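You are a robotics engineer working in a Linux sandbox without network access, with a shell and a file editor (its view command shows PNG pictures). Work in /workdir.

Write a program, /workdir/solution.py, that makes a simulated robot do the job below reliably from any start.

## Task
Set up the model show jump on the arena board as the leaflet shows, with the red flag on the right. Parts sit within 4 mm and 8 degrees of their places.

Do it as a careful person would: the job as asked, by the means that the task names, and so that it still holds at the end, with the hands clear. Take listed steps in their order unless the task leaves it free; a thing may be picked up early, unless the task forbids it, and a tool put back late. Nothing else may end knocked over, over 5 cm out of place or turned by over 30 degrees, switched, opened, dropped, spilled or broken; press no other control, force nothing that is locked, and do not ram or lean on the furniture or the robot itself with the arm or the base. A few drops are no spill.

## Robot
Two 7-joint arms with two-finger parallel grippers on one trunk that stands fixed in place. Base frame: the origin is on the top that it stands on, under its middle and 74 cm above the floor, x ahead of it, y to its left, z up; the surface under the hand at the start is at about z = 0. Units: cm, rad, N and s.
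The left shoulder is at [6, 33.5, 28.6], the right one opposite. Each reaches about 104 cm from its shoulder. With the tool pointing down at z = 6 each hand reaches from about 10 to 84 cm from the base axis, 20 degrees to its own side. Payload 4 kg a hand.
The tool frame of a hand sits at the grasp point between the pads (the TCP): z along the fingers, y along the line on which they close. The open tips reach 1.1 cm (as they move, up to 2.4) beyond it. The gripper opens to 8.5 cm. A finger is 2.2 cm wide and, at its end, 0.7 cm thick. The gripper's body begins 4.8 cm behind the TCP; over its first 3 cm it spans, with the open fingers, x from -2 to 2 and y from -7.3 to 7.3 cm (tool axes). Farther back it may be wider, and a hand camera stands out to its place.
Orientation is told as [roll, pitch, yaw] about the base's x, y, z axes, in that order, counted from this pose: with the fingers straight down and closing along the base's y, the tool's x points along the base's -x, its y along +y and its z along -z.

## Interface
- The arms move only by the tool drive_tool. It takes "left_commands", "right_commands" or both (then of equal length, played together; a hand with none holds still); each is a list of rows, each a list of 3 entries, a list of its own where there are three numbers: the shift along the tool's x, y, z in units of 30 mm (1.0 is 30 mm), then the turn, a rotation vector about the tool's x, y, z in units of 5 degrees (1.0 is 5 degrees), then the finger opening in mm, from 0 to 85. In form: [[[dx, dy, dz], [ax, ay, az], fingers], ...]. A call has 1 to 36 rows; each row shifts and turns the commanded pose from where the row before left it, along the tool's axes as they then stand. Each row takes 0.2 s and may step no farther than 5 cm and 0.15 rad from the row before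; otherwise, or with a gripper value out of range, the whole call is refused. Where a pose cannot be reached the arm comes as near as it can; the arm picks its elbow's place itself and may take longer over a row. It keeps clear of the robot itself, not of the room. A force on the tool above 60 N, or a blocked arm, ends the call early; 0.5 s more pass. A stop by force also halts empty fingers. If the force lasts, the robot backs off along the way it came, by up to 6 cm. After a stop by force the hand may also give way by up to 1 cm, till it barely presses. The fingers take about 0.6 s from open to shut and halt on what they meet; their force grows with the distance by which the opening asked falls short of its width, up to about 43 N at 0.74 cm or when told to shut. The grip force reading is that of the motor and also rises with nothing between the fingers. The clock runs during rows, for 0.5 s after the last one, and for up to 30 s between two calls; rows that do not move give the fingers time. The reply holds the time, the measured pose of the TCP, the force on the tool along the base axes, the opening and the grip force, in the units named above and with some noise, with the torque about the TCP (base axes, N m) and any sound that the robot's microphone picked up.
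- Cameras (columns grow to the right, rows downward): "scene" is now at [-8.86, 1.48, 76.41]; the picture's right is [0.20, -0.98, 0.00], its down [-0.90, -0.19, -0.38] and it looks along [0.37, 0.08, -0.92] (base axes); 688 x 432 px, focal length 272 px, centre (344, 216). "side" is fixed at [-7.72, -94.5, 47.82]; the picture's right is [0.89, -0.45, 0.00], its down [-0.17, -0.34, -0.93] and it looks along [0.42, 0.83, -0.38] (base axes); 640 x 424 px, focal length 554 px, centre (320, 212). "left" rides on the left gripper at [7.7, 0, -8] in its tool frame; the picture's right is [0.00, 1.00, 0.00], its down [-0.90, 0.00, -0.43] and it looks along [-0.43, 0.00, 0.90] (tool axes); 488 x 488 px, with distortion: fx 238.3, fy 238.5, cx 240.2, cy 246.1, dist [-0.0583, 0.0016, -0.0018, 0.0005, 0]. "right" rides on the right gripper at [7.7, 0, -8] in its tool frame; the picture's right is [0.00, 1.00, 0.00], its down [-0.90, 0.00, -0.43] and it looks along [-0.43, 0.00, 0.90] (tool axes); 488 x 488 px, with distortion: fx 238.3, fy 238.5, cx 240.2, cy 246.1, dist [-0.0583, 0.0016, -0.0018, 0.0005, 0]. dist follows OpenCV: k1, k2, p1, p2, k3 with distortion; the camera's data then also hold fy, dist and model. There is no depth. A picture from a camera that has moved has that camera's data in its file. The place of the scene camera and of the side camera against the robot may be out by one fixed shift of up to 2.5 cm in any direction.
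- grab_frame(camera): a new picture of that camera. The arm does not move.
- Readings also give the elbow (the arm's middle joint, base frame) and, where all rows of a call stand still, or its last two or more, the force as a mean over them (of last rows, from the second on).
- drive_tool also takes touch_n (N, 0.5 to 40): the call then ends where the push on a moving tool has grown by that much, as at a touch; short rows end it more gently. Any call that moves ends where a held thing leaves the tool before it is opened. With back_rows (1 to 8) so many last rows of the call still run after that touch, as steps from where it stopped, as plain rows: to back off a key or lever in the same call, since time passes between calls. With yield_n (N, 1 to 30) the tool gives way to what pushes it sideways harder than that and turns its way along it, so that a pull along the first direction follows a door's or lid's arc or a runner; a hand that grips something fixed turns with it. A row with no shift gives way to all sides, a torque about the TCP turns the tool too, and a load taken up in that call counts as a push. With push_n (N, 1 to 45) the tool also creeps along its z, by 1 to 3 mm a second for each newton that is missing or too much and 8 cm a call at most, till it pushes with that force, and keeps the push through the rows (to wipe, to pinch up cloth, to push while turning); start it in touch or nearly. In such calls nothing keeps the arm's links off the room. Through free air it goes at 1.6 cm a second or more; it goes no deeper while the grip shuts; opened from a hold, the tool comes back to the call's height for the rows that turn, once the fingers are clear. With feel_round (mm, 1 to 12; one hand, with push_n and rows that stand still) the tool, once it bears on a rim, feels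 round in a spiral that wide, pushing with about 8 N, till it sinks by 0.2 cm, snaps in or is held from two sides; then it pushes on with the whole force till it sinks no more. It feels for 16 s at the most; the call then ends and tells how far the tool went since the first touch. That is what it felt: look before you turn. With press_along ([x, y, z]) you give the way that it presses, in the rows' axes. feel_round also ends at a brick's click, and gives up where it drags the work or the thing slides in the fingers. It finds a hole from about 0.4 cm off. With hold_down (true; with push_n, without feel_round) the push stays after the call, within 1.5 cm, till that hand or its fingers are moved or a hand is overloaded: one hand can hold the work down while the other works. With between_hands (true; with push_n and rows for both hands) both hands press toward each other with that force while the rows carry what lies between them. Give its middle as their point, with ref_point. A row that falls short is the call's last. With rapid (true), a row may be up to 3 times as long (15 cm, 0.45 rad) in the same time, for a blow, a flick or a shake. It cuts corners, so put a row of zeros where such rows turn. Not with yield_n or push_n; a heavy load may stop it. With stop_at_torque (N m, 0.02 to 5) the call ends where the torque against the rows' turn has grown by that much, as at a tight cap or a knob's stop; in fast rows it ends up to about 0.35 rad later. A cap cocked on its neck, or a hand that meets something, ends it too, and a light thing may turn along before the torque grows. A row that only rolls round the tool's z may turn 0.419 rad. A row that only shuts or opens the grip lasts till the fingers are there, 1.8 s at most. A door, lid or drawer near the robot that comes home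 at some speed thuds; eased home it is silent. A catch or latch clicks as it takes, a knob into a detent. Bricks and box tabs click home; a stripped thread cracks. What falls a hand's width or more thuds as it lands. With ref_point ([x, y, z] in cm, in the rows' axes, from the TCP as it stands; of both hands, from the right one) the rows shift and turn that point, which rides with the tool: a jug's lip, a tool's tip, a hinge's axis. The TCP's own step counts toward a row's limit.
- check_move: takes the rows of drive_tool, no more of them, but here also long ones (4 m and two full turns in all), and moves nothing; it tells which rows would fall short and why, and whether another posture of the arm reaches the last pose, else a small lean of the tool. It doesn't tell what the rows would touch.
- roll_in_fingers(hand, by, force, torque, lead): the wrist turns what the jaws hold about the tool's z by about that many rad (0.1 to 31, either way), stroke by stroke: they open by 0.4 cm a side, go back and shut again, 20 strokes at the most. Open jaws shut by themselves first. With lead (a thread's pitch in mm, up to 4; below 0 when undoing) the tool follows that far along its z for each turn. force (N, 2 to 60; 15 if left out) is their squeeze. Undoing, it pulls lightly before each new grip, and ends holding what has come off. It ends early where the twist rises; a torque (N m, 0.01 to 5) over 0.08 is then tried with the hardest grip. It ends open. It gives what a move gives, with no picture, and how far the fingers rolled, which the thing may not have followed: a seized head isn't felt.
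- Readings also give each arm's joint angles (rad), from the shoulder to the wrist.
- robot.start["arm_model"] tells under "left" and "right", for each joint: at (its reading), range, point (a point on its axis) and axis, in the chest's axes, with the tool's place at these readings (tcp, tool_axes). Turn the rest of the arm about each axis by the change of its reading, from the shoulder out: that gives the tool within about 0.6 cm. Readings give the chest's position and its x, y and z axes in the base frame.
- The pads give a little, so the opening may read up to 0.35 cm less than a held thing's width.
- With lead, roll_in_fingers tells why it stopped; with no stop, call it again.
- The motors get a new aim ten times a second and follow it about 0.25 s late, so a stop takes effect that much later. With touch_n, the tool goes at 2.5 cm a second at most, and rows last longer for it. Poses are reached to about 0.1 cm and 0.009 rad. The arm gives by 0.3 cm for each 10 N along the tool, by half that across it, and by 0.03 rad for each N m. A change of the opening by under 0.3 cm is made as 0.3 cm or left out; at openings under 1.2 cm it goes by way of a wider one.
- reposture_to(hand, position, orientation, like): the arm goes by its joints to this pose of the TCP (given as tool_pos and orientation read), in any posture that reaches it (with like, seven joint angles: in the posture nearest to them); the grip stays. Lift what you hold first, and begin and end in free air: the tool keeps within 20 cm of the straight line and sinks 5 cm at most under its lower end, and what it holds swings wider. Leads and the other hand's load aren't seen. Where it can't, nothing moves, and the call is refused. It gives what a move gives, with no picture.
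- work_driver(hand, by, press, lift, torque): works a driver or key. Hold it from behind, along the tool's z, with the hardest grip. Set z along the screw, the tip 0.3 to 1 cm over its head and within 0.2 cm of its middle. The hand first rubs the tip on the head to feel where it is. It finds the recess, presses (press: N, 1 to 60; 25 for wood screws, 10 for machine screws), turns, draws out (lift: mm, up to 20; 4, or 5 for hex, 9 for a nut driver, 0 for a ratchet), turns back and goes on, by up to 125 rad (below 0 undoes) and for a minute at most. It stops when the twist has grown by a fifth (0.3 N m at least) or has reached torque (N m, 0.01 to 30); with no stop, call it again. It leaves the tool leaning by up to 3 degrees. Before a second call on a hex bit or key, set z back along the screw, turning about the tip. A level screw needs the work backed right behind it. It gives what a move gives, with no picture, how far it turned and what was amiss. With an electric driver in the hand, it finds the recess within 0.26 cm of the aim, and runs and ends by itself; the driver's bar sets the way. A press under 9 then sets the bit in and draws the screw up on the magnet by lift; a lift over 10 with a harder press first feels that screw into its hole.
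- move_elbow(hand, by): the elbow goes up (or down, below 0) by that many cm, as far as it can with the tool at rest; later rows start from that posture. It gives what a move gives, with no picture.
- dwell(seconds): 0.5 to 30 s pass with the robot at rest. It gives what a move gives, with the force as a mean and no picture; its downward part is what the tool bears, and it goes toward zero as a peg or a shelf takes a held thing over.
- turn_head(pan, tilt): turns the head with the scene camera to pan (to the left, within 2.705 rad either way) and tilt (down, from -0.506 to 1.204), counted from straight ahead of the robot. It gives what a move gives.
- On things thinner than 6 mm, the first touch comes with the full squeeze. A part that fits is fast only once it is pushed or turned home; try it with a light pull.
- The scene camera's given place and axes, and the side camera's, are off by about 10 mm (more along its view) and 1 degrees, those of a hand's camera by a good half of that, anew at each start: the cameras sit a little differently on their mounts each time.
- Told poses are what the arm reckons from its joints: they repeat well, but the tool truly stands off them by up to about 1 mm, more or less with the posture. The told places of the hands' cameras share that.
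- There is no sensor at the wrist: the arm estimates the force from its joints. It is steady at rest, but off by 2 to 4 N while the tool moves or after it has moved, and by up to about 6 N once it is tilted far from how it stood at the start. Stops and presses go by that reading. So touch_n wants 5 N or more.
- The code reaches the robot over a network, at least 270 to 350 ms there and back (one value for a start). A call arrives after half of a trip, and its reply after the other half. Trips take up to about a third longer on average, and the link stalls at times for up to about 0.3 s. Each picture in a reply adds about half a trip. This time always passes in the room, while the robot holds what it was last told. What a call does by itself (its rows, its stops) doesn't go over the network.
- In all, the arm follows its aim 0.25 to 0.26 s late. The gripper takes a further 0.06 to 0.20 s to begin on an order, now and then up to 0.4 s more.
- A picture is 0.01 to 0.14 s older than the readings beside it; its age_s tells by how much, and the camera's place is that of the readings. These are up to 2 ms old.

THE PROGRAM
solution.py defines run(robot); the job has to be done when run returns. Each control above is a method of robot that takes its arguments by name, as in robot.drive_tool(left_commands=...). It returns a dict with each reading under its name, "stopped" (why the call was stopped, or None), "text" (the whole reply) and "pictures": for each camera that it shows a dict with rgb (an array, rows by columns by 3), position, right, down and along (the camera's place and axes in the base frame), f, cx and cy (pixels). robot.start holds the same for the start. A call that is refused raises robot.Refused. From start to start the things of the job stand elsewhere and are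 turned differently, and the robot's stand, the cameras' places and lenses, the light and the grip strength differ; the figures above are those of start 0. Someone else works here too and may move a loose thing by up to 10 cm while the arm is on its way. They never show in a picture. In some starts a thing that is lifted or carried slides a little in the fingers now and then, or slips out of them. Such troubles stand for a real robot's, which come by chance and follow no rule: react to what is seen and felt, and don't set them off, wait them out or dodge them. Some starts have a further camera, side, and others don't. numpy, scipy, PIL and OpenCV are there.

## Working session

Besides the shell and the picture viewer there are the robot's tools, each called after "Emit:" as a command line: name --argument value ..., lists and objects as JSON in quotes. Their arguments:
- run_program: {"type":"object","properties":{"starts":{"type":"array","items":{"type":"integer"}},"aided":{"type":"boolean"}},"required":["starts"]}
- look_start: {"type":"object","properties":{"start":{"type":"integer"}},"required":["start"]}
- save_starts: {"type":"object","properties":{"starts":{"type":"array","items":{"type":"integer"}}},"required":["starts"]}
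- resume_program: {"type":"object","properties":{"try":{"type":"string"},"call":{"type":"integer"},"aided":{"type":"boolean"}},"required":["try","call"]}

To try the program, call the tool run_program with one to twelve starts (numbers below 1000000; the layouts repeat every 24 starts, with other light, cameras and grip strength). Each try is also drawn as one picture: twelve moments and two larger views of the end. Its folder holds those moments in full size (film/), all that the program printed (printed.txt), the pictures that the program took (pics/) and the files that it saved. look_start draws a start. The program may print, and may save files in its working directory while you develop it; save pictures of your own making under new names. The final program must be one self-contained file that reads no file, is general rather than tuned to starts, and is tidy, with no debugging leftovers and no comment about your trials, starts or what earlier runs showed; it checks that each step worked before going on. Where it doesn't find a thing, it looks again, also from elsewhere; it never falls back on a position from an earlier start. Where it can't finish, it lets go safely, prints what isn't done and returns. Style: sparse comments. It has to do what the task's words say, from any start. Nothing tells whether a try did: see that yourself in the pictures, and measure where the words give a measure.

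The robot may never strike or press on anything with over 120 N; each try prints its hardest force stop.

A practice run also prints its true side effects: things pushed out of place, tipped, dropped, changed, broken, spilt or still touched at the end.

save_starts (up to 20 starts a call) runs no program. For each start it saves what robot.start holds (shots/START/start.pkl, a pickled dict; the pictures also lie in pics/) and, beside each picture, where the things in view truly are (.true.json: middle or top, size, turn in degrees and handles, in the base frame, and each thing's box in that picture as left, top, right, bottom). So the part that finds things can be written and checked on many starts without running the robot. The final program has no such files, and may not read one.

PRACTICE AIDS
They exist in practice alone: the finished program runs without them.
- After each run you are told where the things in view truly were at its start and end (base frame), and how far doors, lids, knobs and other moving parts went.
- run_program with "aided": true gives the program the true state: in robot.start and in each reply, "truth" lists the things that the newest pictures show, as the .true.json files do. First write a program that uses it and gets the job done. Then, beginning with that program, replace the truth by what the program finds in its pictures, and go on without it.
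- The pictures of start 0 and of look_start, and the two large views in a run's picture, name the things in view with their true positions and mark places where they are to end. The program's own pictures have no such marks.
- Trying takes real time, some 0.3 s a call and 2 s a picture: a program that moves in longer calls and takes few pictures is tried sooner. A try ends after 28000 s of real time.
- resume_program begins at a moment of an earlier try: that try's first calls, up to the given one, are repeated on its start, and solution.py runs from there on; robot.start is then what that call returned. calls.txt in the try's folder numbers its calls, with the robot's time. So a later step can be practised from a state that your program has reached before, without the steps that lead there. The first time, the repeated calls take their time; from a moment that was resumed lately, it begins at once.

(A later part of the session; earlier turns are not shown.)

```bash
cd /workdir && cat src/30_fit.py src/40_kinds.py
```

```text
# ---------------------------------------------------------------- pictures and edge fitting

def nudge(x):
    return pose(x[:3], spin(x[3:6]))


class View:
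    """A picture with its camera: told is the pose as given, T the pose as calibrated."""

    def __init__(self, picture, mount=np.eye(4)):
        axes = np.column_stack([picture[key] for key in ('right', 'down', 'along')])
        self.told = pose(picture['position'], Rotation.from_matrix(axes).as_matrix())
        self.T = self.told @ mount
        self.f = np.array([picture['f'], picture.get('fy', picture['f'])], float)
        self.centre = np.array([picture['cx'], picture['cy']], float)
        self.dist = np.array(picture.get('dist', np.zeros(5)), float)
        self.rgb = np.ascontiguousarray(picture['rgb'][..., :3], dtype=np.float32)
        self.size = np.array(self.rgb.shape[1::-1])
        self.tone = cv2.GaussianBlur(self.rgb, (0, 0), 0.6)
        self.robot = None

    @property
    def eye(self):
        return self.T[:3, 3]

    def pixels(self, p):
        """Pixels of points given in the camera's frame."""
        k1, k2, p1, p2, k3 = self.dist
        depth = np.maximum(p[..., 2], 0.1 * np.hypot(p[..., 0], p[..., 1]) + 1e-3)
        x, y = p[..., 0] / depth, p[..., 1] / depth
        r = np.minimum(x * x + y * y, 3.0)
        scale = 1 + r * (k1 + r * (k2 + r * k3))
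        return np.stack([x * scale + 2 * p1 * x * y + p2 * (r + 2 * x * x),
                         y * scale + p1 * (r + 2 * y * y) + 2 * p2 * x * y], -1) * self.f + self.centre

    def project(self, points):
        return self.pixels(place(inv(self.T), points))

    def inside(self, uv, border=2):
        return ((uv > border) & (uv < self.size - 1 - border)).all(-1)

    def rays(self, uv):
        K = np.array([[self.f[0], 0, self.centre[0]], [0, self.f[1], self.centre[1]], [0, 0, 1]])
        xy = cv2.undistortPoints(np.reshape(uv, (-1, 1, 2)).astype(float), K, self.dist)[:, 0]
        return np.column_stack([xy, np.ones(len(xy))]) @ self.T[:3, :3].T

    def on_level(self, uv, z):
        """Where the sight lines of pixels meet the level z."""
        way = self.rays(uv)
        return self.eye + way * (z - self.eye[2]) / np.minimum(way[:, 2:], -1e-3)

    def sample(self, image, uv):
        uv = np.asarray(uv, np.float32)
        grid = uv.reshape(len(uv), -1, 2)
        out = cv2.remap(image, grid[..., 0], grid[..., 1], cv2.INTER_LINEAR, borderMode=cv2.BORDER_REPLICATE)
        return out.reshape(uv.shape[:-1] + image.shape[2:])

    def contrast(self):
        """The tone's slope at each pixel, as the entries xx, xy and yy of a tensor whose trace nears 1 on edges."""
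        dx, dy = (cv2.Sobel(self.tone, cv2.CV_32F, *order) / 8 for order in ((1, 0), (0, 1)))
        J = np.dstack([(a * b).sum(2) for a, b in ((dx, dx), (dx, dy), (dy, dy))])
        return J / (J[..., :1] + J[..., 2:] + 0.3 * (self.tone.mean(2, keepdims=True) + 15))


def outline(x, y, z):
    """The four sides of a level rectangle."""
    c = box(x, y, (z, z)).corners()[0, [0, 2, 6, 4]]
    return np.stack([c, np.roll(c, -1, 0)], 1)


def box_lines(solid):
    pairs = [(i, i + k) for i in range(8) for k in (1, 2, 4) if not i & k]
    return solid.corners()[:, pairs].reshape(-1, 2, 3)


class Shape:
    """What a thing looks like: its solid, points on its creases and paint lines, and round rods."""

    def __init__(self, solid, step, creased=None, lines=(), rods=()):
        self.solid, self.step, self.rods = solid, step, rods
        p, t = self.spread(box_lines(solid if creased is None else creased))
        side = unit(np.cross(t, np.where(np.abs(t[:, 2:]) > 0.9, X, Z)))
        other = np.cross(t, side)
        filled = sum(solid.holds(p + 0.02 * (a * side + b * other)).astype(int)
                     for a in (1, -1) for b in (1, -1))
        p, t = p[filled % 2 == 1], t[filled % 2 == 1]
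        if len(lines):
            p, t = (np.vstack(both) for both in zip((p, t), self.spread(np.array(lines, float))))
        self.points, self.tangents = p, t

    def spread(self, lines):
        p, t = [np.zeros((0, 3))], [np.zeros((0, 3))]
        for a, b in lines:
            length = np.linalg.norm(b - a)
            n = max(1, int(length / self.step))
            p.append(a + np.outer((np.arange(n) + 1) / (n + 1), b - a))
            t.append(np.tile((b - a) / length, (n, 1)))
        return np.vstack(p), np.vstack(t)

    def edges(self, eye):
        """Edge points and their directions that show from an eye in the thing's own frame."""
        lines = []
        for a, b, radius in self.rods:
            a, b = np.array(a, float), np.array(b, float)
            side = radius * unit(np.cross(b - a, eye - a))
            lines += [(a + side, b + side), (a - side, b - side)]
        p, t = self.spread(lines)
        p, t = np.vstack([self.points, p]), np.vstack([self.tangents, t])
        shows = ~self.solid.hides(eye, p)
        return p[shows], t[shows]


class Edges:
    """Points on edges with their directions, on a solid that may hide them."""

    def __init__(self, solid, points, tangents):
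        self.solid, self.points, self.tangents = solid, points, tangents

    def edges(self, eye):
        shows = ~self.solid.hides(eye, self.points)
        return self.points[shows], self.tangents[shows]


def thinned(shares):
    """An even choice of entries, each with its share."""
    return np.arange(len(shares)) * 0.618 % 1 < shares


def shown_edges(view, shape, M, blocks):
    """Edge points of a shape at M in the camera's frame, with their pixels and normals."""
    p, t = shape.edges(inv(M)[:3, 3])
    seen = place(M, p)
    uv = view.pixels(seen)
    along = view.pixels(place(M, p + 0.05 * t)) - uv
    keep = view.inside(uv, 4) & (seen[:, 2] > 2)
    keep &= np.linalg.norm(along, axis=1) * seen[:, 2] > 0.01 * view.f[0]
    if blocks is not None and keep.any():
        keep[keep] = ~blocks.hides(np.zeros(3), seen[keep])
    return p[keep], uv[keep], unit(along[keep])[:, ::-1] * [1, -1]


def edges_across(view, uv, normal, reach):
    """How far along each pixel's normal the picture's edge lies, within about reach pixels, and its strength."""
    if not len(uv):
        return np.zeros(0), np.zeros(0)
    along = normal[:, ::-1] * [1, -1]
    steps = np.arange(-2 * np.ceil(reach) - 4, 2 * np.ceil(reach) + 5) / 2
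    line = uv[:, None] + steps[:, None] * normal[:, None]
    profile = sum(view.sample(view.tone, line + k * along[:, None]) for k in (-1.2, 0, 1.2)) / 3
    slope = np.linalg.norm(profile[:, 2:] - profile[:, :-2], axis=2)
    slope *= 10 / np.sqrt(profile.mean((1, 2)) + 15)[:, None]
    before, here, after, steps = slope[:, :-2], slope[:, 1:-1], slope[:, 2:], steps[2:-2]
    merit = np.sqrt(here) * ((here >= before) & (here > after)) * np.exp(-(steps / reach) ** 2)
    rows, best = np.arange(len(uv)), merit.argmax(1)
    a, b, c = before[rows, best], here[rows, best], after[rows, best]
    off = steps[best] + np.clip(0.25 * (a - c) / np.minimum(a - 2 * b + c, -1e-6), -0.5, 0.5)
    return off, np.where(merit[rows, best] > 0, b, 0)


def match_edges(view, shape, M, blocks, reach):
    """The picture's edge across each of a shape's edge points; weak or crowded ones weigh less."""
    p, uv, normal = shown_edges(view, shape, M, blocks)
    off, strength = edges_across(view, uv, normal, reach)
    weight = np.clip((strength - 4) / 14, 0, 1)
    if reach < 3:
        d = uv[None] - uv[:, None]
        across, along = (np.abs((d * way[:, None]).sum(2)) for way in (normal, normal[:, ::-1] * [1, -1]))
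        crowd = (along < 4) & (across > 0.3) & (across < 2.8) & (np.abs(normal @ normal.T) > 0.9)
        weight = weight * np.where(crowd.any(1) & isinstance(shape, Shape), 0.15, 1)
    return SimpleNamespace(p=p, uv=uv + off[:, None] * normal, normal=normal, weight=weight, off=off, strength=strength)


def sweep(view, shape, T, blocks, pivot, shifts, axis, most):
    """T after the shift and the turn, in a pivot's frame, that lay most of a shape's edges on the picture's."""
    points, _, normal = shown_edges(view, shape, inv(view.T) @ T, blocks.at(inv(view.T)))
    if not len(points):
        return T
    points, contrast = place(inv(pivot) @ T, points), view.contrast()
    products = np.column_stack([normal[:, 0] ** 2, 2 * normal.prod(1), normal[:, 1] ** 2])
    step = 0.12 / max(np.linalg.norm(np.cross(points, axis), axis=1).max(), 3)
    options = []
    for turn in step * np.arange(-int(most / step), int(most / step) + 1):
        uv = view.pixels(place(inv(view.T) @ pivot, shifts[:, None] + points @ spin(axis * turn).T).astype('f'))
        far = np.linalg.norm(shifts, axis=1) + 5 * abs(turn)
        merits = (view.sample(contrast, uv) * products).sum(2).mean(1) - 0.03 * far - 0.04 * np.minimum(far / 0.3, 1)
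        options.append((merits.max(), pose(shifts[merits.argmax()], spin(axis * turn))))
    return pivot @ max(options, key=lambda option: option[0])[1] @ inv(pivot) @ T


def fit_edges(sights, poses, sigma, reaches):
    """Fits parameters x, with spread sigma about 0, so that the shapes' edges meet the pictures'.

    Each sight is (view, shape, blocking solid or None); poses(x) gives each one's pose in its camera.
    """
    sigma = np.asarray(sigma, float)
    sights = [(v, s, None if b is None else b.at(inv(v.T))) for v, s, b in sights]
    x, H = np.zeros(len(sigma)), np.eye(len(sigma))
    for reach in reaches:
        found = [match_edges(v, s, M, b, reach) for (v, s, b), M in zip(sights, poses(x * sigma))]
        weight = np.concatenate([m.weight for m in found])

        def miss(x):
            return np.concatenate([((v.pixels(place(M, m.p)) - m.uv) * m.normal).sum(1)
                                   for (v, _, _), M, m in zip(sights, poses(x * sigma), found)])

        r = miss(x)
        J = np.column_stack([(miss(x + 1e-4 * e) - r) / 1e-4 for e in np.eye(len(x))])
        step = np.zeros(len(x))
        for _ in range(5):
            w = weight / (1 + ((r + J @ step) / (0.3 * reach)) ** 2) ** 2 / max(1, reach / 2)
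            H = J.T @ (w[:, None] * J) + np.eye(len(x))
            step = -np.linalg.solve(H, J.T @ (w * r) + x)
        x += step
    hits = [(np.abs(m.off) < 0.9) * np.clip((m.strength - 4) / 6, 0, 1) for m in found]
    return SimpleNamespace(x=x * sigma, spread=np.sqrt(np.diag(np.linalg.inv(H))) * sigma, found=found,
                           count=[len(h) for h in hits], score=[h.sum() / max(len(h), 8) for h in hits])


# ---------------------------------------------------------------- the things of the job

BOARD_TOP, SOCKET_FLOOR, RECESS_FLOOR, RACK_FLOOR, CRADLE_FLOOR = 1.8, 0.6, 1.3, 0.5, 1.2
SOCKET_X, SOCKET_Y, PLANTER_X, PLANTER_Y = 13.5, {'short': 0.0, 'tall': 6.2}, 5.0, -5.5
SHOULDER, POST_TOP = {'short': 7.5, 'tall': 10.5}, {'short': 12.2, 'tall': 16.2}
POLE_ON_CUP, FLAG_DEPTH = 0.9, 1.4
COLOURS = ('red', 'green', 'blue', 'white', 'black', 'board', 'bench', 'wood', 'other')
QUARTERS = [flat(0, 0, 0, k * np.pi / 2) for k in range(4)]
UPRIGHT, OVERTURNED = [np.eye(3)], [spin(X * np.pi)]
ON_PENNANT = [spin(Y * rad(68))]
ON_FACE, ON_END = ([spin(axis * s * np.pi / 2) for s in (1, -1)] for axis in (X, Y))


def grip(at, across, width, depth, cost=0.0):
    """Pads on both sides of a point; the tips pass it by depth."""
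    return SimpleNamespace(at=np.array(at, float), across=across, width=width, depth=depth, cost=cost)


class Kind:
    """A sort of thing. Marks are coloured patches to spot it by; alike are the turns that leave it the same."""

    def __init__(self, name, shape, coats, step, marks=(), rests=UPRIGHT, grips=(), alike=QUARTERS[:1],
                 levels=(), bulk=None):
        self.name, self.shape, self.coats, self.marks = name, shape, coats, marks
        self.rests, self.grips, self.alike, self.levels = rests, grips, alike, list(levels)
        self.solid = shape.solid if bulk is None else bulk
        self.corners = self.solid.corners().reshape(-1, 3)
        self.middle = (self.corners.min(0) + self.corners.max(0)) / 2
        self.foot = self.corners[self.corners[:, 2] < self.corners[:, 2].min() + 0.01]
        self.radius = np.linalg.norm(self.corners - self.middle, axis=1).max()
        self.long = np.ptp(self.corners, axis=0).argmax()
        self.paint(coats[0][1], step)

    def paint(self, body, step):
        """Points on the first coat's surface with their outward areas and colours; later coats cover earlier."""
        points, areas = [], []
        for c, R, h in zip(body.c, body.R, body.h):
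            counts = np.ceil(2 * h / step).astype(int)
            for axis, side in itertools.product(range(3), (1, -1)):
                spans = [[side] if k == axis else (2 * np.arange(n) + 1) / n - 1 for k, n in enumerate(counts)]
                face = np.array(list(itertools.product(*spans))) * h @ R.T + c
                points.append(face)
                areas.append(np.tile(side * R[:, axis] * 4 * h.prod() / h[axis] / len(face), (len(face), 1)))
        points, areas = np.vstack(points), np.vstack(areas)
        bare = ~body.holds(points + 0.02 * unit(areas))
        if len(self.rests) == 1 and not self.grips:
            bare &= unit(areas)[:, 2] > 0.3
        self.points, self.areas = points[bare].astype('f'), areas[bare].astype('f')
        self.colours = self.colour_of(self.points)

    def colour_of(self, points):
        colours = np.full(len(points), COLOURS.index(self.coats[0][0]))
        for colour, solid in self.coats[1:]:
            colours[solid.grown(0.01).holds(points)] = COLOURS.index(colour)
        return colours

    def nearest_rest(self, T):
        return max((R @ S[:3, :3] for R in self.rests for S in self.alike), key=lambda R: R[2] @ T[2, :3])

    def resting(self, R, level):
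        """Its pose when turned by R and lying on a level, with its middle over the origin."""
        return pose(np.append(-(R @ self.middle)[:2], level - (self.corners @ R[2]).min()), R)


def make_board():
    sockets = [(s * SOCKET_X, y, 0) for s in (1, -1) for y in SOCKET_Y.values()]
    lines = [outline(33, 18, BOARD_TOP), outline(18.16, 2.36, BOARD_TOP)]
    lines += [outline(2.09, 2.09, BOARD_TOP) + at for at in sockets]
    lines += [outline(6.16, 2.36, BOARD_TOP) + (s * PLANTER_X, PLANTER_Y, 0) for s in (1, -1)]
    solid = box(33, 18, (0, BOARD_TOP))
    return Kind('board', Shape(solid, 0.45, box(1, 1, (0.5, 1)), np.vstack(lines)),
                [('bench', box(39, 24, (0, BOARD_TOP))), ('board', solid)], 3.0)


def make_leaflet():
    upright = pose(R=spin(X * rad(60)))
    sheet = box(42.3, (0, 30.3), (-0.3, 0)).at(upright)
    shape = Shape(sheet, 1.0, box(1, 1, 0.1).at(pose(sheet.c[0], sheet.R[0])), place(upright, outline(42.3, (0, 30.3), 0)))
    return Kind('leaflet', shape, [('white', sheet)], 10.0, bulk=sheet + box(42.3, (0, 17), (0, 0.5)))


def make_wall():
    solid = box(18, 2.2, (0, 5))
    grips = [grip((x, 0, 3.4), Y, 2.2, 0.9, 0.12 * abs(x)) for x in (0, 3, -3, 6, -6)]
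    grips += [grip((x, 0, 2.5), Z, 5.0, 0.8, 1 + 0.1 * abs(x)) for x in (0, 4, -4, 7, -7)]
    shape = Shape(solid, 0.4, lines=outline(18, 2.2, 4.8))
    return Kind('wall', shape, [('red', solid), ('white', box(19, 3, (4.7, 6)))], 0.75,
                [('white', (0, 0, 5)), ('red', (0, 0, 2.5))], UPRIGHT + ON_FACE[:1] + ON_END[:1] + OVERTURNED,
                grips, QUARTERS[::2])


def make_planter():
    solid = box(6.04, 2.22, (0, 2.1))
    grips = [grip((0, 0, 1.3), X, 6.0, 0.5)] + [grip((x, 0, 1.3), Y, 2.2, 0.5, 0.3 + 0.5 * abs(x)) for x in (0, 2, -2)]
    return Kind('planter', Shape(solid, 0.25), [('green', solid), ('other', box(5.6, 1.8, (1.9, 3.1)))], 0.6,
                [('green', (0, 0, 1.3))], UPRIGHT + ON_FACE[:1] + ON_END[:1] + OVERTURNED,
                grips, QUARTERS[::2], bulk=solid + box(5.6, 1.8, (2, 3.1)))


def make_standard(size, colour):
    shoulder, top = SHOULDER[size], POST_TOP[size]
    solid = box(2, 2, (0, shoulder - 0.03)) + box(1.4, 1.4, (shoulder - 0.5, top - 0.2))
    panel = np.array([(1, -0.55, 2.35), (1, 0.55, 2.35), (1, 0.55, shoulder - 1.03), (1, -0.55, shoulder - 1.03)])
    lines = np.vstack([place(T, np.stack([panel, np.roll(panel, -1, 0)], 1)) for T in QUARTERS])
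    panels = join([box(2.1, 1.1, (2.35, shoulder - 1)).at(T) for T in QUARTERS[:2]])
    shown = box(2, 2, (1.2, shoulder)) + box(1.4, 1.4, (shoulder - 0.5, top - 0.1))
    grips = [grip((0, 0, top - 1.9), axis, 1.4, 1.1) for axis in (X, Y)]
    grips += [grip((0, 0, z), axis, 2.0, 0.7, cost) for axis in (X, Y) for z, cost in ((shoulder - 1.6, 1.0), (1.5, 2.5))]
    return Kind(size + ' standard', Shape(solid, 0.25, lines=lines), [('white', shown), (colour, panels)], 0.66,
                [(colour, (0, 0, shoulder / 2 + 0.7))], UPRIGHT + ON_FACE[:1], grips, QUARTERS, [RACK_FLOOR],
                bulk=solid + box(1.2, 1.2, (top - 1, top)))


def make_cup():
    sleeve = [box((0.775, 1.09), 2.18, (0, 1.6)).at(T) for T in QUARTERS]
    cradle = [box((1, 3.2), (s * 0.7, s * 0.93), (0, 1.35)) for s in (1, -1)] + [box((1, 3.2), 1.86, (0, 0.3))]
    bulk = box(2.18, 2.18, (0, 1.6)) + box((1, 3.2), 1.86, (0, 1.35))
    return Kind('cup', Shape(join(sleeve + cradle), 0.2), [('black', bulk)], 0.45, [('black', (1.0, 0, 0.8))],
                UPRIGHT + ON_FACE + ON_END + OVERTURNED,
                [grip((1.055, 0, 0.8), X, 4.29, 0.55), grip((0, 0, 0.8), Y, 2.18, 0.55, 0.2), grip((0, 0, 0.8), Z, 1.6, 0.55, 2)],
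                bulk=bulk)


def make_pole(colour):
    core = box(24.5, 0.84, 0.84)
    rings = [[(x, 0.6 * np.cos(a), 0.6 * np.sin(a)), (x, 0.6 * np.cos(a + 0.4), 0.6 * np.sin(a + 0.4))]
             for x in np.arange(8) * 3.5 - 12.25 for a in np.arange(0, 6.2, 0.4)]
    stripes = join([box(3.5, 2, 2).at(flat(x, 0)) for x in (-7, 0, 7)])
    round_ = drum(0.56, 24.5).at(pose(R=ON_END[0]))
    shape = Shape(round_, 0.4, box(1, 0.1, 0.1), rings, [((-12.25, 0, 0), (12.25, 0, 0), 0.6)])
    grips = [grip((x, 0, 0), Y, 1.2, 0.75, 0.3 * abs(x)) for x in (0, 2.5, -2.5, 5, -5, 8, -8, 11.3, -11.3)]
    return Kind(colour + ' pole', shape, [(colour, core), ('white', stripes)], 0.7,
                [(colour, (3.5, 0, 0)), (colour, (10.5, 0, 0))], UPRIGHT, grips, QUARTERS[::2], [CRADLE_FLOOR],
                bulk=box(24.5, 1.2, 1.2))


def make_flag(colour):
    cap = box(2.08, 2.08, (0, 1.69))
    hems = np.array([[(0.2, 0, 5.98), (3.0, 0, 4.88)], [(0.2, 0, 3.85), (3.0, 0, 4.88)]])
    cloth = [box((0, x), 0.18, (3.78 + 0.37 * x, 6.06 - 0.39 * x)) for x in (0.6, 1.2, 1.8, 2.4)]
    cloth += [beam(*(hem - inward * Z), 0.26, 0.19) for hem, inward in zip(hems, (0.14, -0.14))]
    solid = join([cap, box(0.28, 0.28, (1, 6))] + cloth)
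    shape = Shape(solid, 0.2, cap, np.vstack([hems + 0.1 * Y, hems - 0.1 * Y]), [((0, 0, 1.7), (0, 0, 3.8), 0.19)])
    bulk = join([cap, box(0.4, 0.4, (1, 6)), box((0, 1.5), 0.2, (3.7, 6)), box((1.5, 3), 0.2, (4.3, 5.5))])
    return Kind(colour + ' flag', shape, [(colour, solid)], 0.55, [(colour, (0.2, 0, 1.8))], UPRIGHT + ON_FACE + ON_END[1:] + ON_PENNANT,
                [grip((0, 0, 0.9), Y, 2.09, 0.6), grip((0, 0, 0.9), X, 2.09, 0.6, 0.5)], bulk=bulk)


BOARD, LEAFLET = make_board(), make_leaflet()
WALL, PLANTER, CUP = make_wall(), make_planter(), make_cup()
STANDARD = {'short': make_standard('short', 'red'), 'tall': make_standard('tall', 'blue')}
POLE = {'short': make_pole('red'), 'tall': make_pole('blue')}
FLAG = {1: make_flag('red'), -1: make_flag('white')}
KIT = {WALL: 1, PLANTER: 2, STANDARD['short']: 2, STANDARD['tall']: 2, CUP: 4,
       POLE['short']: 1, POLE['tall']: 1, FLAG[1]: 1, FLAG[-1]: 1}
```

```bash
cd /workdir && cat src/60_motion.py src/70_plan.py; cat h7.py snaplib.py
```

```text
# ---------------------------------------------------------------- moving an arm

SWINGS = np.array([0, 0.4, -0.4, 0.8, -0.8])
OVER_LOW_PARTS, OVER_ALL_PARTS = 8.0, 19.0


def line(A, B, step):
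    count = int(max(1, np.ceil(apart(A, B) / step), np.ceil(angle(A, B) / 0.12)))
    return [between(A, B, (i + 1) / count) for i in range(count)]


def swept(solid, poses):
    return join([solid.at(T) for T in poses])


class Space:
    """What an arm keeps clear of: the things on the bench, fixtures with their margins, and on its way a floor."""

    def __init__(self, kin, things, fixtures, floor):
        self.kin, self.things, self.fixtures, self.floor = kin, things, fixtures, floor
        self.column = fixtures + kin.base.grown(0.8)

    def arm_gap(self, q):
        """The least room that the links have at rows of joint angles, beyond what they should."""
        ends, t = self.kin.bones(q), np.linspace(0, 1, 10)[:, None]
        points = ends[:, :-1, None] * (1 - t) + ends[:, 1:, None] * t
        radii = np.broadcast_to(LINK_RADII[:, None], points.shape[:-1]).ravel()
        tools = self.kin.chain(q)[0]
        upper_arm = (points[:, 0] - tools[:, None, :3, 3]) @ tools[:, :3, :3]
        points = points.reshape(-1, 3)
        return min((self.fixtures.distance(points) - radii).min(), (self.things.distance(points) - radii).min() - 2,
                   (points[:, 2] - radii).min() - 3, HAND_BODY.distance(upper_arm.reshape(-1, 3)).min() - LINK_RADII[0] - 1)

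    def arm_fits(self, q, room, slack=0.0):
        return self.kin.room(q).min() >= room and self.arm_gap(q) >= slack

    def postures(self, poses):
        """Joint angles that reach all the poses, for each swing of the elbow that does; the best first."""
        q, room = self.kin.solve(np.tile(poses, (len(SWINGS), 1, 1)), np.repeat(SWINGS, len(poses)))
        q, room = q.reshape(len(SWINGS), -1, 7), room.reshape(len(SWINGS), -1).min(1)
        costs = 0.5 * np.abs(SWINGS) + 4 * np.maximum(0.4 - room, 0) + 5 * np.maximum(np.abs(q[:, 0, 0]) - 2.1, 0)
        for i in np.argsort(costs):
            if room[i] > 0.12 and np.ptp(q[i], axis=0).max() < 1.6 and self.arm_fits(q[i], 0.12):
                yield q[i], costs[i]

    def joint_line(self, stops, step):
        rows = []
        for a, b in zip(stops, stops[1:]):
            tools = self.kin.chain(np.linspace(a, b, 9))[0]
            count = max(max(apart(A, B) / step, angle(A, B) / 0.125) for A, B in zip(tools, tools[1:]))
            rows.append(np.linspace(a, b, 2 + int(max(8 * count, np.abs(b - a).max() / 0.14)))[1:])
        return np.vstack(rows)

    def route(self, q, start, q_goal, goal, solid, step):
        """A way up, across and down: the poses of each leg, and the joint angles across.

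        An arm that is too stretched to rise above the floor climbs on its way.
        """
        rng = np.random.default_rng(0)
        slack = min(0, solid.at(start).gap(self.column, 0), self.arm_gap(q[None])) - 0.1

        def rise(q, T, height, margin):
            lift = height - lowest(solid.at(T))
            if lift < 0.3:
                return [], q, T
            poses = line(T, shifted(T, lift * Z), step)
            rows, hands = self.kin.follow(q, poses), swept(solid, poses)
            if hands.gap(self.column, 0) >= slack and hands.gap(self.things, 1) >= margin and self.arm_fits(rows, 0.03, slack):
                return poses, rows[-1], poses[-1]

        levels = [(rise(q, start, h, -np.inf), rise(q_goal, goal, h, 0.5)) for h in np.arange(self.floor + 1, 36, 3)]
        ups, downs = ([end for end in ends if end] for ends in zip(*levels))
        ups = ups or [first(rise(q, start, h, -np.inf) for h in np.arange(self.floor, -9, -1.5))]
        levels = [level for level in levels if all(level)]
        for attempt in range(400 if downs else 0):
            if attempt < len(levels):
                (up, a, _), (down, b, _) = levels[attempt]
                stops = [a, b]
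            else:
                (up, a, _), (down, b, _) = ups[rng.integers(len(ups))], downs[rng.integers(len(downs))]
                spread = np.array([1, 0.7, 0.7, 1, 1, 1, 2]) * (0.15 + attempt / 600)
                shares = np.sort(rng.uniform(0.1, 0.9, 1 + attempt % 2))
                stops = [a] + [a + t * (b - a) + rng.normal(0, spread) for t in shares] + [b]
            rows = self.joint_line(stops, step)
            across = self.kin.chain(rows)[0]
            if across[:, 2, 2].max() > max(-0.7, start[2, 2], goal[2, 2]) + 0.1:
                continue
            hands = swept(solid, across)
            lows = hands.corners()[..., 2].reshape(len(across), -1).min(1)
            slope = lowest(solid.at((up or [start])[-1])) + 0.3 * np.linalg.norm((across - across[0])[:, :3, 3], axis=1)
            if ((lows > np.minimum(self.floor, slope)).all() and hands.gap(self.things, 2) >= 2
                    and hands.gap(self.column, 0) >= slack and self.arm_fits(rows, 0.03, slack)):
                across[-1] = down[-1] if down else goal
                return up, list(across), (down[-2::-1] + [goal]) if down else [], rows
        return None


class Arm:
    """One arm: what it was last told, what it reads and what it holds."""

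    def __init__(self, robot, name):
        start = robot.start
        self.robot, self.name = robot, name
        self.kin = Kinematics(start['arm_model'][name], pose(start['chest position'], np.array(start['chest axes']).T))
        self.read(start)
        self.aim, self.opening, self.mount = self.tool, min(self.width, 8.5), np.eye(4)
        self.load = self.hold = self.rest = None
        self.bumps = 0

    def read(self, reply):
        R = Rotation.from_euler('xyz', reply[self.name + '_orientation']).as_matrix() @ DOWN
        self.tool = pose(reply[self.name + '_tool_pos'], R)
        self.q = np.array(reply[self.name + '_joint angles'])
        self.width = reply[self.name + '_grip_width']
        self.force = np.array(reply[self.name + '_contact_force'])

    def body(self):
        return join([self.kin.base, self.kin.links(self.q), hand_solid(self.width).at(self.tool)])

    def carried(self):
        hand = hand_solid(self.width)
        return hand + self.load.kind.solid.at(self.hold) if self.load else hand

    def call(self, control, may_stop=False, **arguments):
        try:
            reply = getattr(self.robot, control)(**arguments)
        except self.robot.Refused as refusal:
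            raise Trouble(f'{control} was refused: {refusal}')
        self.read(reply)
        if reply['stopped']:
            self.aim = pose(self.tool[:3, 3], self.aim[:3, :3])
        astray = apart(self.aim, self.tool) > 0.25 or angle(self.aim, self.tool) > rad(0.8)
        self.aim = between(self.aim, self.tool, 1.0 if astray else 0.3)
        if self.load and self.width < self.opening + 0.25:
            raise Trouble(f'the {self.load.kind.name} slipped out of the fingers')
        if reply['stopped'] and not may_stop:
            self.bumps += 1
            raise (Trouble if self.bumps < 3 else Halt)(f"the {self.name} arm {reply['stopped']}")
        return bool(reply['stopped'])

    def drive(self, poses, **options):
        """Runs rows through the poses; tells whether a touch ended them."""
        for i in range(0, len(poses), 36):
            batch = poses[i:i + 36]
            steps = [inv(A) @ B for A, B in zip([self.aim] + batch, batch)]
            rows = [[(S[:3, 3] / 3).tolist(), (rotvec(S[:3, :3]) / rad(5)).tolist(), float(10 * self.opening)] for S in steps]
            self.aim = batch[-1]
            if self.call('drive_tool', bool(options), **{self.name + '_commands': rows}, **options):
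                return True
            if not options and (apart(self.tool, batch[-1]) > 1 or angle(self.tool, batch[-1]) > rad(4)):
                raise Trouble(f'the {self.name} arm fell short')
        return False

    def move(self, T, step=3.0, **options):
        return self.drive(line(self.aim, T, step), **options)

    def set_fingers(self, opening):
        self.opening = float(np.clip(opening, 0, 8.5))
        self.drive([self.aim] * 3)

    def reposture(self, T, like):
        self.aim = T
        turn = Rotation.from_matrix(T[:3, :3] @ DOWN).as_euler('xyz')
        self.call('reposture_to', hand=self.name, position=T[:3, 3].tolist(), orientation=turn.tolist(), like=like.tolist())

    def travel(self, goal, space, onward=()):
        """Goes to a pose by a clear way, arriving in a posture that can go on to the onward poses."""
        solid, step = self.carried(), 3.2 if self.load else 4.5
        for q, _ in itertools.islice(space.postures(np.array([goal, *onward])), 2):
            way = space.route(self.q, self.aim, q[0], goal, solid, step)
            if way:
                break
        else:
            raise Blocked(f'no clear way for the {self.name} arm')
        up, across, down, rows = way
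        poses = up + up[-1:] + across + (across[-1:] if down else []) + down
        ahead = [T for A, B in zip([goal, *onward], onward) for T in line(A, B, 3)]
        tracked = self.kin.follow(self.q, poses + ahead)
        slack = min(0, space.arm_gap(self.q[None])) - 0.1
        room = min(0.1, self.kin.room(self.q[None])[0] - 0.03)
        if abs(tracked[-1, 2]) < 1.1 and space.arm_fits(tracked, room, slack):
            self.drive(poses)
            return
        self.drive(up)
        for i in list(range(5, len(rows) - 2, 6)) + [len(rows) - 1]:
            self.reposture(across[i], rows[i])
        self.drive(down)


# ---------------------------------------------------------------- choosing a grasp

TILTS = rad([0, 12, -12, 24, -24, 37, -37, 45, -45, 53, -53])
BACK_OFF, TIP_CLEARANCE, DIRECT_LIMIT = 8.5, 0.25, 5.0


def backed_off(T, by=BACK_OFF):
    return T @ pose(-by * Z)


def grasps(kind, T):
    """Ways to take a thing that lies at T."""
    for g in kind.grips:
        across = T[:3, :3] @ g.across
        if abs(across[2]) > 0.4:
            continue
        for flip, tilt, back in itertools.product((1, -1), TILTS, (0, 0.35, 0.7)):
            y = flip * across
            z = spin(y * tilt) @ unit(y * y[2] - Z)
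            tip = place(T, g.at) + (g.depth - back) * z
            tip[2] = max(tip[2], TIP_CLEARANCE + 1.1 * abs(np.sin(tilt)) + (g.width / 2 + 1.4) * abs(y[2]))
            if (tip - place(T, g.at)) @ z > -0.15:
                tool = pose(tip - tip_reach(g.width) * z, np.column_stack([np.cross(y, z), y, z]))
                yield SimpleNamespace(tool=tool, hold=inv(tool) @ T, width=g.width,
                                      cost=g.cost + 3 * abs(tilt) + 2 * back)


def stretch(kin, T):
    """The cost of reaching far; infinite where the wrist would be too near or too far."""
    wrist = np.linalg.norm(T[:3, 3] - kin.lengths[2] * T[:3, 2] - kin.shoulder)
    return 0.06 * max(wrist - 55, 0) if 24.6 < wrist < 71 else np.inf


def hand_gap(space, poses, opening, width):
    """The room that the hand has along these poses, open, and at the first of them also shut."""
    fingers = swept(finger_solid(opening), poses) + finger_solid(width).at(poses[0])
    body = swept(HAND_BODY, poses)
    if lowest(fingers) < TIP_CLEARANCE - 0.05 or lowest(body) < 1 or (fingers + body).gap(space.column, 0) < 0:
        return -1.0
    return min(fingers.gap(space.things, 1), body.gap(space.things, 1.5) - 0.5)


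def lift_poses(tool):
    """A thing leaves its seat straight up, then goes back the way the hand came."""
    return [shifted(tool, 2 * Z), shifted(backed_off(tool, 4), 2 * Z)]


def clears_own(kind, grasp, opening):
    """Whether the open hand slides on and off the thing without touching it."""
    hand = swept(hand_solid(opening), [pose(-by * Z) for by in (0, 1, 2, 3.5, 5)]) + finger_solid(grasp.width + 0.3)
    return hand.gap(kind.solid.at(grasp.hold), 0.1) >= 0.1


def taking(space, kind, grasp):
    """The cost of taking a thing by a grasp and how wide to open for it, or None."""
    poses = [backed_off(grasp.tool, by) for by in (0, 1.5, 3.5, 6, BACK_OFF)]
    if swept(kind.solid.at(grasp.hold), lift_poses(grasp.tool)).gap(space.column, 0) < -0.6:
        return None
    for spare, extra in ((1.5, 0), (0.8, 1)):
        opening = grasp.width + spare
        gap = hand_gap(space, poses, opening, grasp.width) if clears_own(kind, grasp, opening) else -1.0
        if gap > 0.15 and hand_solid(opening).at(poses[-1]).gap(space.things, 1) >= 1:
            for _, cost in space.postures(np.array([poses[-1], poses[0], *lift_poses(grasp.tool), shifted(poses[-1], 8 * Z)])):
                return cost + extra + 2 * max(0.6 - gap, 0), opening
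            return None


def within_grasp(spaces, kind, T):
    return any(stretch(space.kin, g.tool) < np.inf and taking(space, kind, g) for g in grasps(kind, T) for space in spaces)


def drags(spaces, kind, T, levels):
    """Ways to draw a thing to where it can be gripped: the space's number, the pose with the tips on it, and the shift."""
    def clear(space, path):
        return (hand_gap(space, path, 0, 0) > 0.15 and stretch(space.kin, path[0]) < np.inf
                and any(True for _ in space.postures(np.array(path))))

    solid, touches = kind.solid.at(T), []
    top = solid.cast(solid.c[0] + 30 * Z, -Z[None])[1][0]
    for lean, yaw, i in itertools.product(rad([0, 25, -25, 45, -45]), rad(np.arange(0, 360, 30)), range(len(spaces))):
        R = spin(Z * yaw) @ spin(Y * lean) @ DOWN
        tool = pose(top - R @ [-1.1 * np.sign(R[2, 0]) * bool(lean), 0, tip_reach(0)], R)
        path = [backed_off(tool, by) for by in (0.3, 2, 4, 6, BACK_OFF)]
        if swept(hand_solid(0), path).gap(solid, 0) >= 0 and clear(spaces[i], path):
            touches.append((i, tool))
    around = spaces[0].things + spaces[0].fixtures
    lifted = shifted(T, 0.4 * Z)
    least = min(kind.solid.at(lifted).gap(around, 0.3), 0.3) - 0.15
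    for length, yaw in itertools.product((3, 6, 9, 13) if touches else (), rad(np.arange(0, 360, 22.5))):
        shift = length * spin(Z * yaw) @ X
        if set(levels(top + shift)) <= set(levels(top)) and swept(kind.solid, line(lifted, shifted(lifted, shift), 1)).gap(around, 1) >= least:
            ways = (way for way in touches if clear(spaces[way[0]], line(way[1], shifted(way[1], shift), 1.5)
                                                    + [backed_off(shifted(way[1], shift), by) for by in (3, 6, BACK_OFF)]))
            way = first(ways)
            if way and within_grasp(spaces, kind, shifted(T, shift + 0.1 * Z)):
                yield *way, shift


def hidden(kind, tool, hold, things):
    """The share of a held thing that others hide from the hand's camera."""
    return things.hides(place(tool, CAMERA_AT), place(tool @ hold, kind.shape.points[::3])).mean()


def setting(space, kind, grasp, goal, hover):
    """The cost of setting a thing down at a goal; the grasp tells its hold and the fingers' width."""
    tool = goal @ inv(grasp.hold)
    down = [shifted(tool, by * Z) for by in (0, 1.2, 2.5, 4.5, 7, hover + 2)]
    away = [backed_off(tool, by) for by in (1.5, 3.5, 6, BACK_OFF)]
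    gap = hand_gap(space, down + away, grasp.width + 0.8, grasp.width)
    if gap > 0.12 and swept(kind.solid.at(grasp.hold), down).gap(space.column, 0) > -0.6:
        for _, cost in space.postures(np.array([down[-1], tool, away[-1], shifted(tool, 15 * Z), shifted(away[-1], 7 * Z)])):
            return cost + 2 * max(0.25 - gap, 0) + 2 * max(hidden(kind, shifted(tool, 0.5 * Z), grasp.hold, space.things) - 0.3, 0)
    return np.inf


def best_plan(arms, things, goals, space_for, reluctance, limit=np.inf):
    """The cheapest way to bring one of the things to one of the goals with one arm."""
    options = []
    for thing, arm in itertools.product(things, arms):
        for grasp in grasps(thing.kind, thing.T):
            taken_at = grasp.cost + stretch(arm.kin, grasp.tool) + reluctance(arm, grasp.tool, thing)
            for goal, S in itertools.product(goals if taken_at < limit else [], thing.kind.alike):
                tool = goal.T @ S @ inv(grasp.hold)
                cost = taken_at + goal.cost + stretch(arm.kin, tool) + 0.01 * apart(tool, grasp.tool)
                if tool[2, 2] < -0.55 and cost < limit:
                    options.append((cost + reluctance(arm, tool), arm, thing, grasp, goal, S))
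    best, taken = None, {}
    for cost, arm, thing, grasp, goal, S in sorted(options, key=lambda option: option[0]):
        if cost >= limit:
            break
        space = space_for(arm, thing)
        if id(grasp) not in taken:
            taken[id(grasp)] = taking(space, thing.kind, grasp)
        if not taken[id(grasp)]:
            continue
        cost += taken[id(grasp)][0]
        cost += setting(space, thing.kind, grasp, goal.T @ S, goal.hover) if cost < limit else 0
        cost += goal.onward() if cost < limit and goal.onward else 0
        if cost < limit:
            limit = cost
            best = SimpleNamespace(arm=arm, thing=thing, grasp=grasp, goal=goal, turn=S, cost=cost, opening=taken[id(grasp)][1])
    return best
from snaplib import *
d=sys.argv[1]; d=int(d) if d.isdigit() else d; i0=int(sys.argv[2]); idx=[int(a) for a in sys.argv[3:]]
start,S=load_snaps(d)
job,arm,v=restore(start,S[i0]); hold=S[i0+1]['arms'][arm.name]['hold']; k=KINDS[S[i0+1]['arms'][arm.name]['load']]
L=likeness(v,k,arm.tool@hold,gripper(arm))
c=v.project(place(arm.tool,(0,0,1.5)))
ims=[overlay(v,[(L,arm.tool@hold,(0,255,255))],centre=c,half=110,size=500),overlay(v,[(k.shape,arm.tool@hold,(0,255,255))],centre=c,half=110,size=500,blocks=gripper(arm))]
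for i in idx:
    job,arm,v=restore(start,S[i]); arm.hold=hold; arm.load.likeness=L
    blocks=gripper(arm)+job.world.things()
    h,s=see_load(v,arm,job.world.things()); h0,s0=fit_hold(v,arm,hold,[L,k.shape],blocks)
    print(i,'sweep %.2f'%s,(h-hold)[:3,3].round(2),np.degrees(rotvec(h[:3,:3]@hold[:3,:3].T)).round(1),'stay %.2f'%s0,(h0-hold)[:3,3].round(2),np.degrees(rotvec(h0[:3,:3]@hold[:3,:3].T)).round(1))
    ims.append(overlay(v,[(L,arm.tool@h,(0,255,255))],centre=c,half=110,size=500))
sheet(ims[:3],3)
from truthlib import *
KINDS={k.name:k for k in KIT}
def run_dir(r): return sorted(glob.glob('/workdir/runs/%03d_*'%r))[0] if isinstance(r,int) else r
def load_snaps(r):
    out=[]; f=open(run_dir(r)+'/snaps.pkl','rb'); start=pickle.load(f)
    while True:
        try: out.append(pickle.load(f))
        except Exception: break
    return start,out
class Stub:
    class Refused(Exception): pass
    def __init__(s,start,sn): s.start=start; s.sn=sn
    def grab_frame(s,camera):
        pic=dict(s.sn['pic']); pic['rgb']=cv2.imdecode(pic['rgb'],-1); return {'pictures':{camera:pic}}
def restore(start,sn,mounts=None):
    job=Job(Stub(start,sn)); w=job.world
    w.board,w.house,w.leaflet,w.unseen=sn['board'],sn['house'],sn['leaflet'],sn['unseen']; w.stands=[Solid(*s) for s in sn['stands']]
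    w.loose=[Thing(KINDS[k],T,e) for k,T,e,d in sn['loose']]
    for t,l in zip(w.loose,sn['loose']): t.doubt=l[3]
    for s in w.slots: s.filled=s.name in sn['filled']
    w.fallen={KINDS[k] for k in sn['fallen']}; job.scene_mount=(mounts or sn)['scene_mount']; job.margin=sn['margin']
    for a in job.arms:
        d=sn['arms'][a.name]
        for k in ('tool','aim','q','width','opening','mount','hold'): setattr(a,k,d[k])
        if mounts: a.mount=mounts['arms'][a.name]['mount']
        a.load=d['load'] and Thing(KINDS[d['load']],np.eye(4),0)
        if w.house is not None: job.choose_rest(a)
        if sn['busy']==a.name: job.busy=a
    arm=None if sn['cam']=='scene' else job.arms[sn['cam']=='right']
    return job,arm,job.look(arm)
def truth_of(sn):
    return [(kind_of(t['name']),true_pose(t),t) for t in sn['truth'] or [] if kind_of(t['name']) and 'centre' in t]
def maps_im(v):
    pal=np.array([(0,0,255),(0,200,0),(255,0,0),(255,255,255),(0,0,0),(90,160,190),(60,120,170)],float)
    c=v.colours[...,:7]; im=(c@pal)/np.maximum(c.sum(2,keepdims=True),1)
    im[~v.clear]=im[~v.clear]*0.5+np.array([100,0,100])*0.5
    return im.astype(np.uint8)
def rgb_im(v): return v.rgb[...,::-1].astype(np.uint8).copy()
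def fitsize(im,w,h):
    k=min(w/im.shape[1],h/im.shape[0]); r=cv2.resize(im,None,fx=k,fy=k,interpolation=cv2.INTER_AREA if k<1 else cv2.INTER_CUBIC)[:h,:w]
    o=np.zeros((h,w,3),np.uint8); o[:r.shape[0],:r.shape[1]]=r; return o
def draw(im,v,items,col=(255,255,0)):
    for k,T in items:
        for u in shown_edges(v,k.shape,inv(v.T)@T,None)[1]: im[int(round(u[1])),int(round(u[0]))]=col
    return im
```

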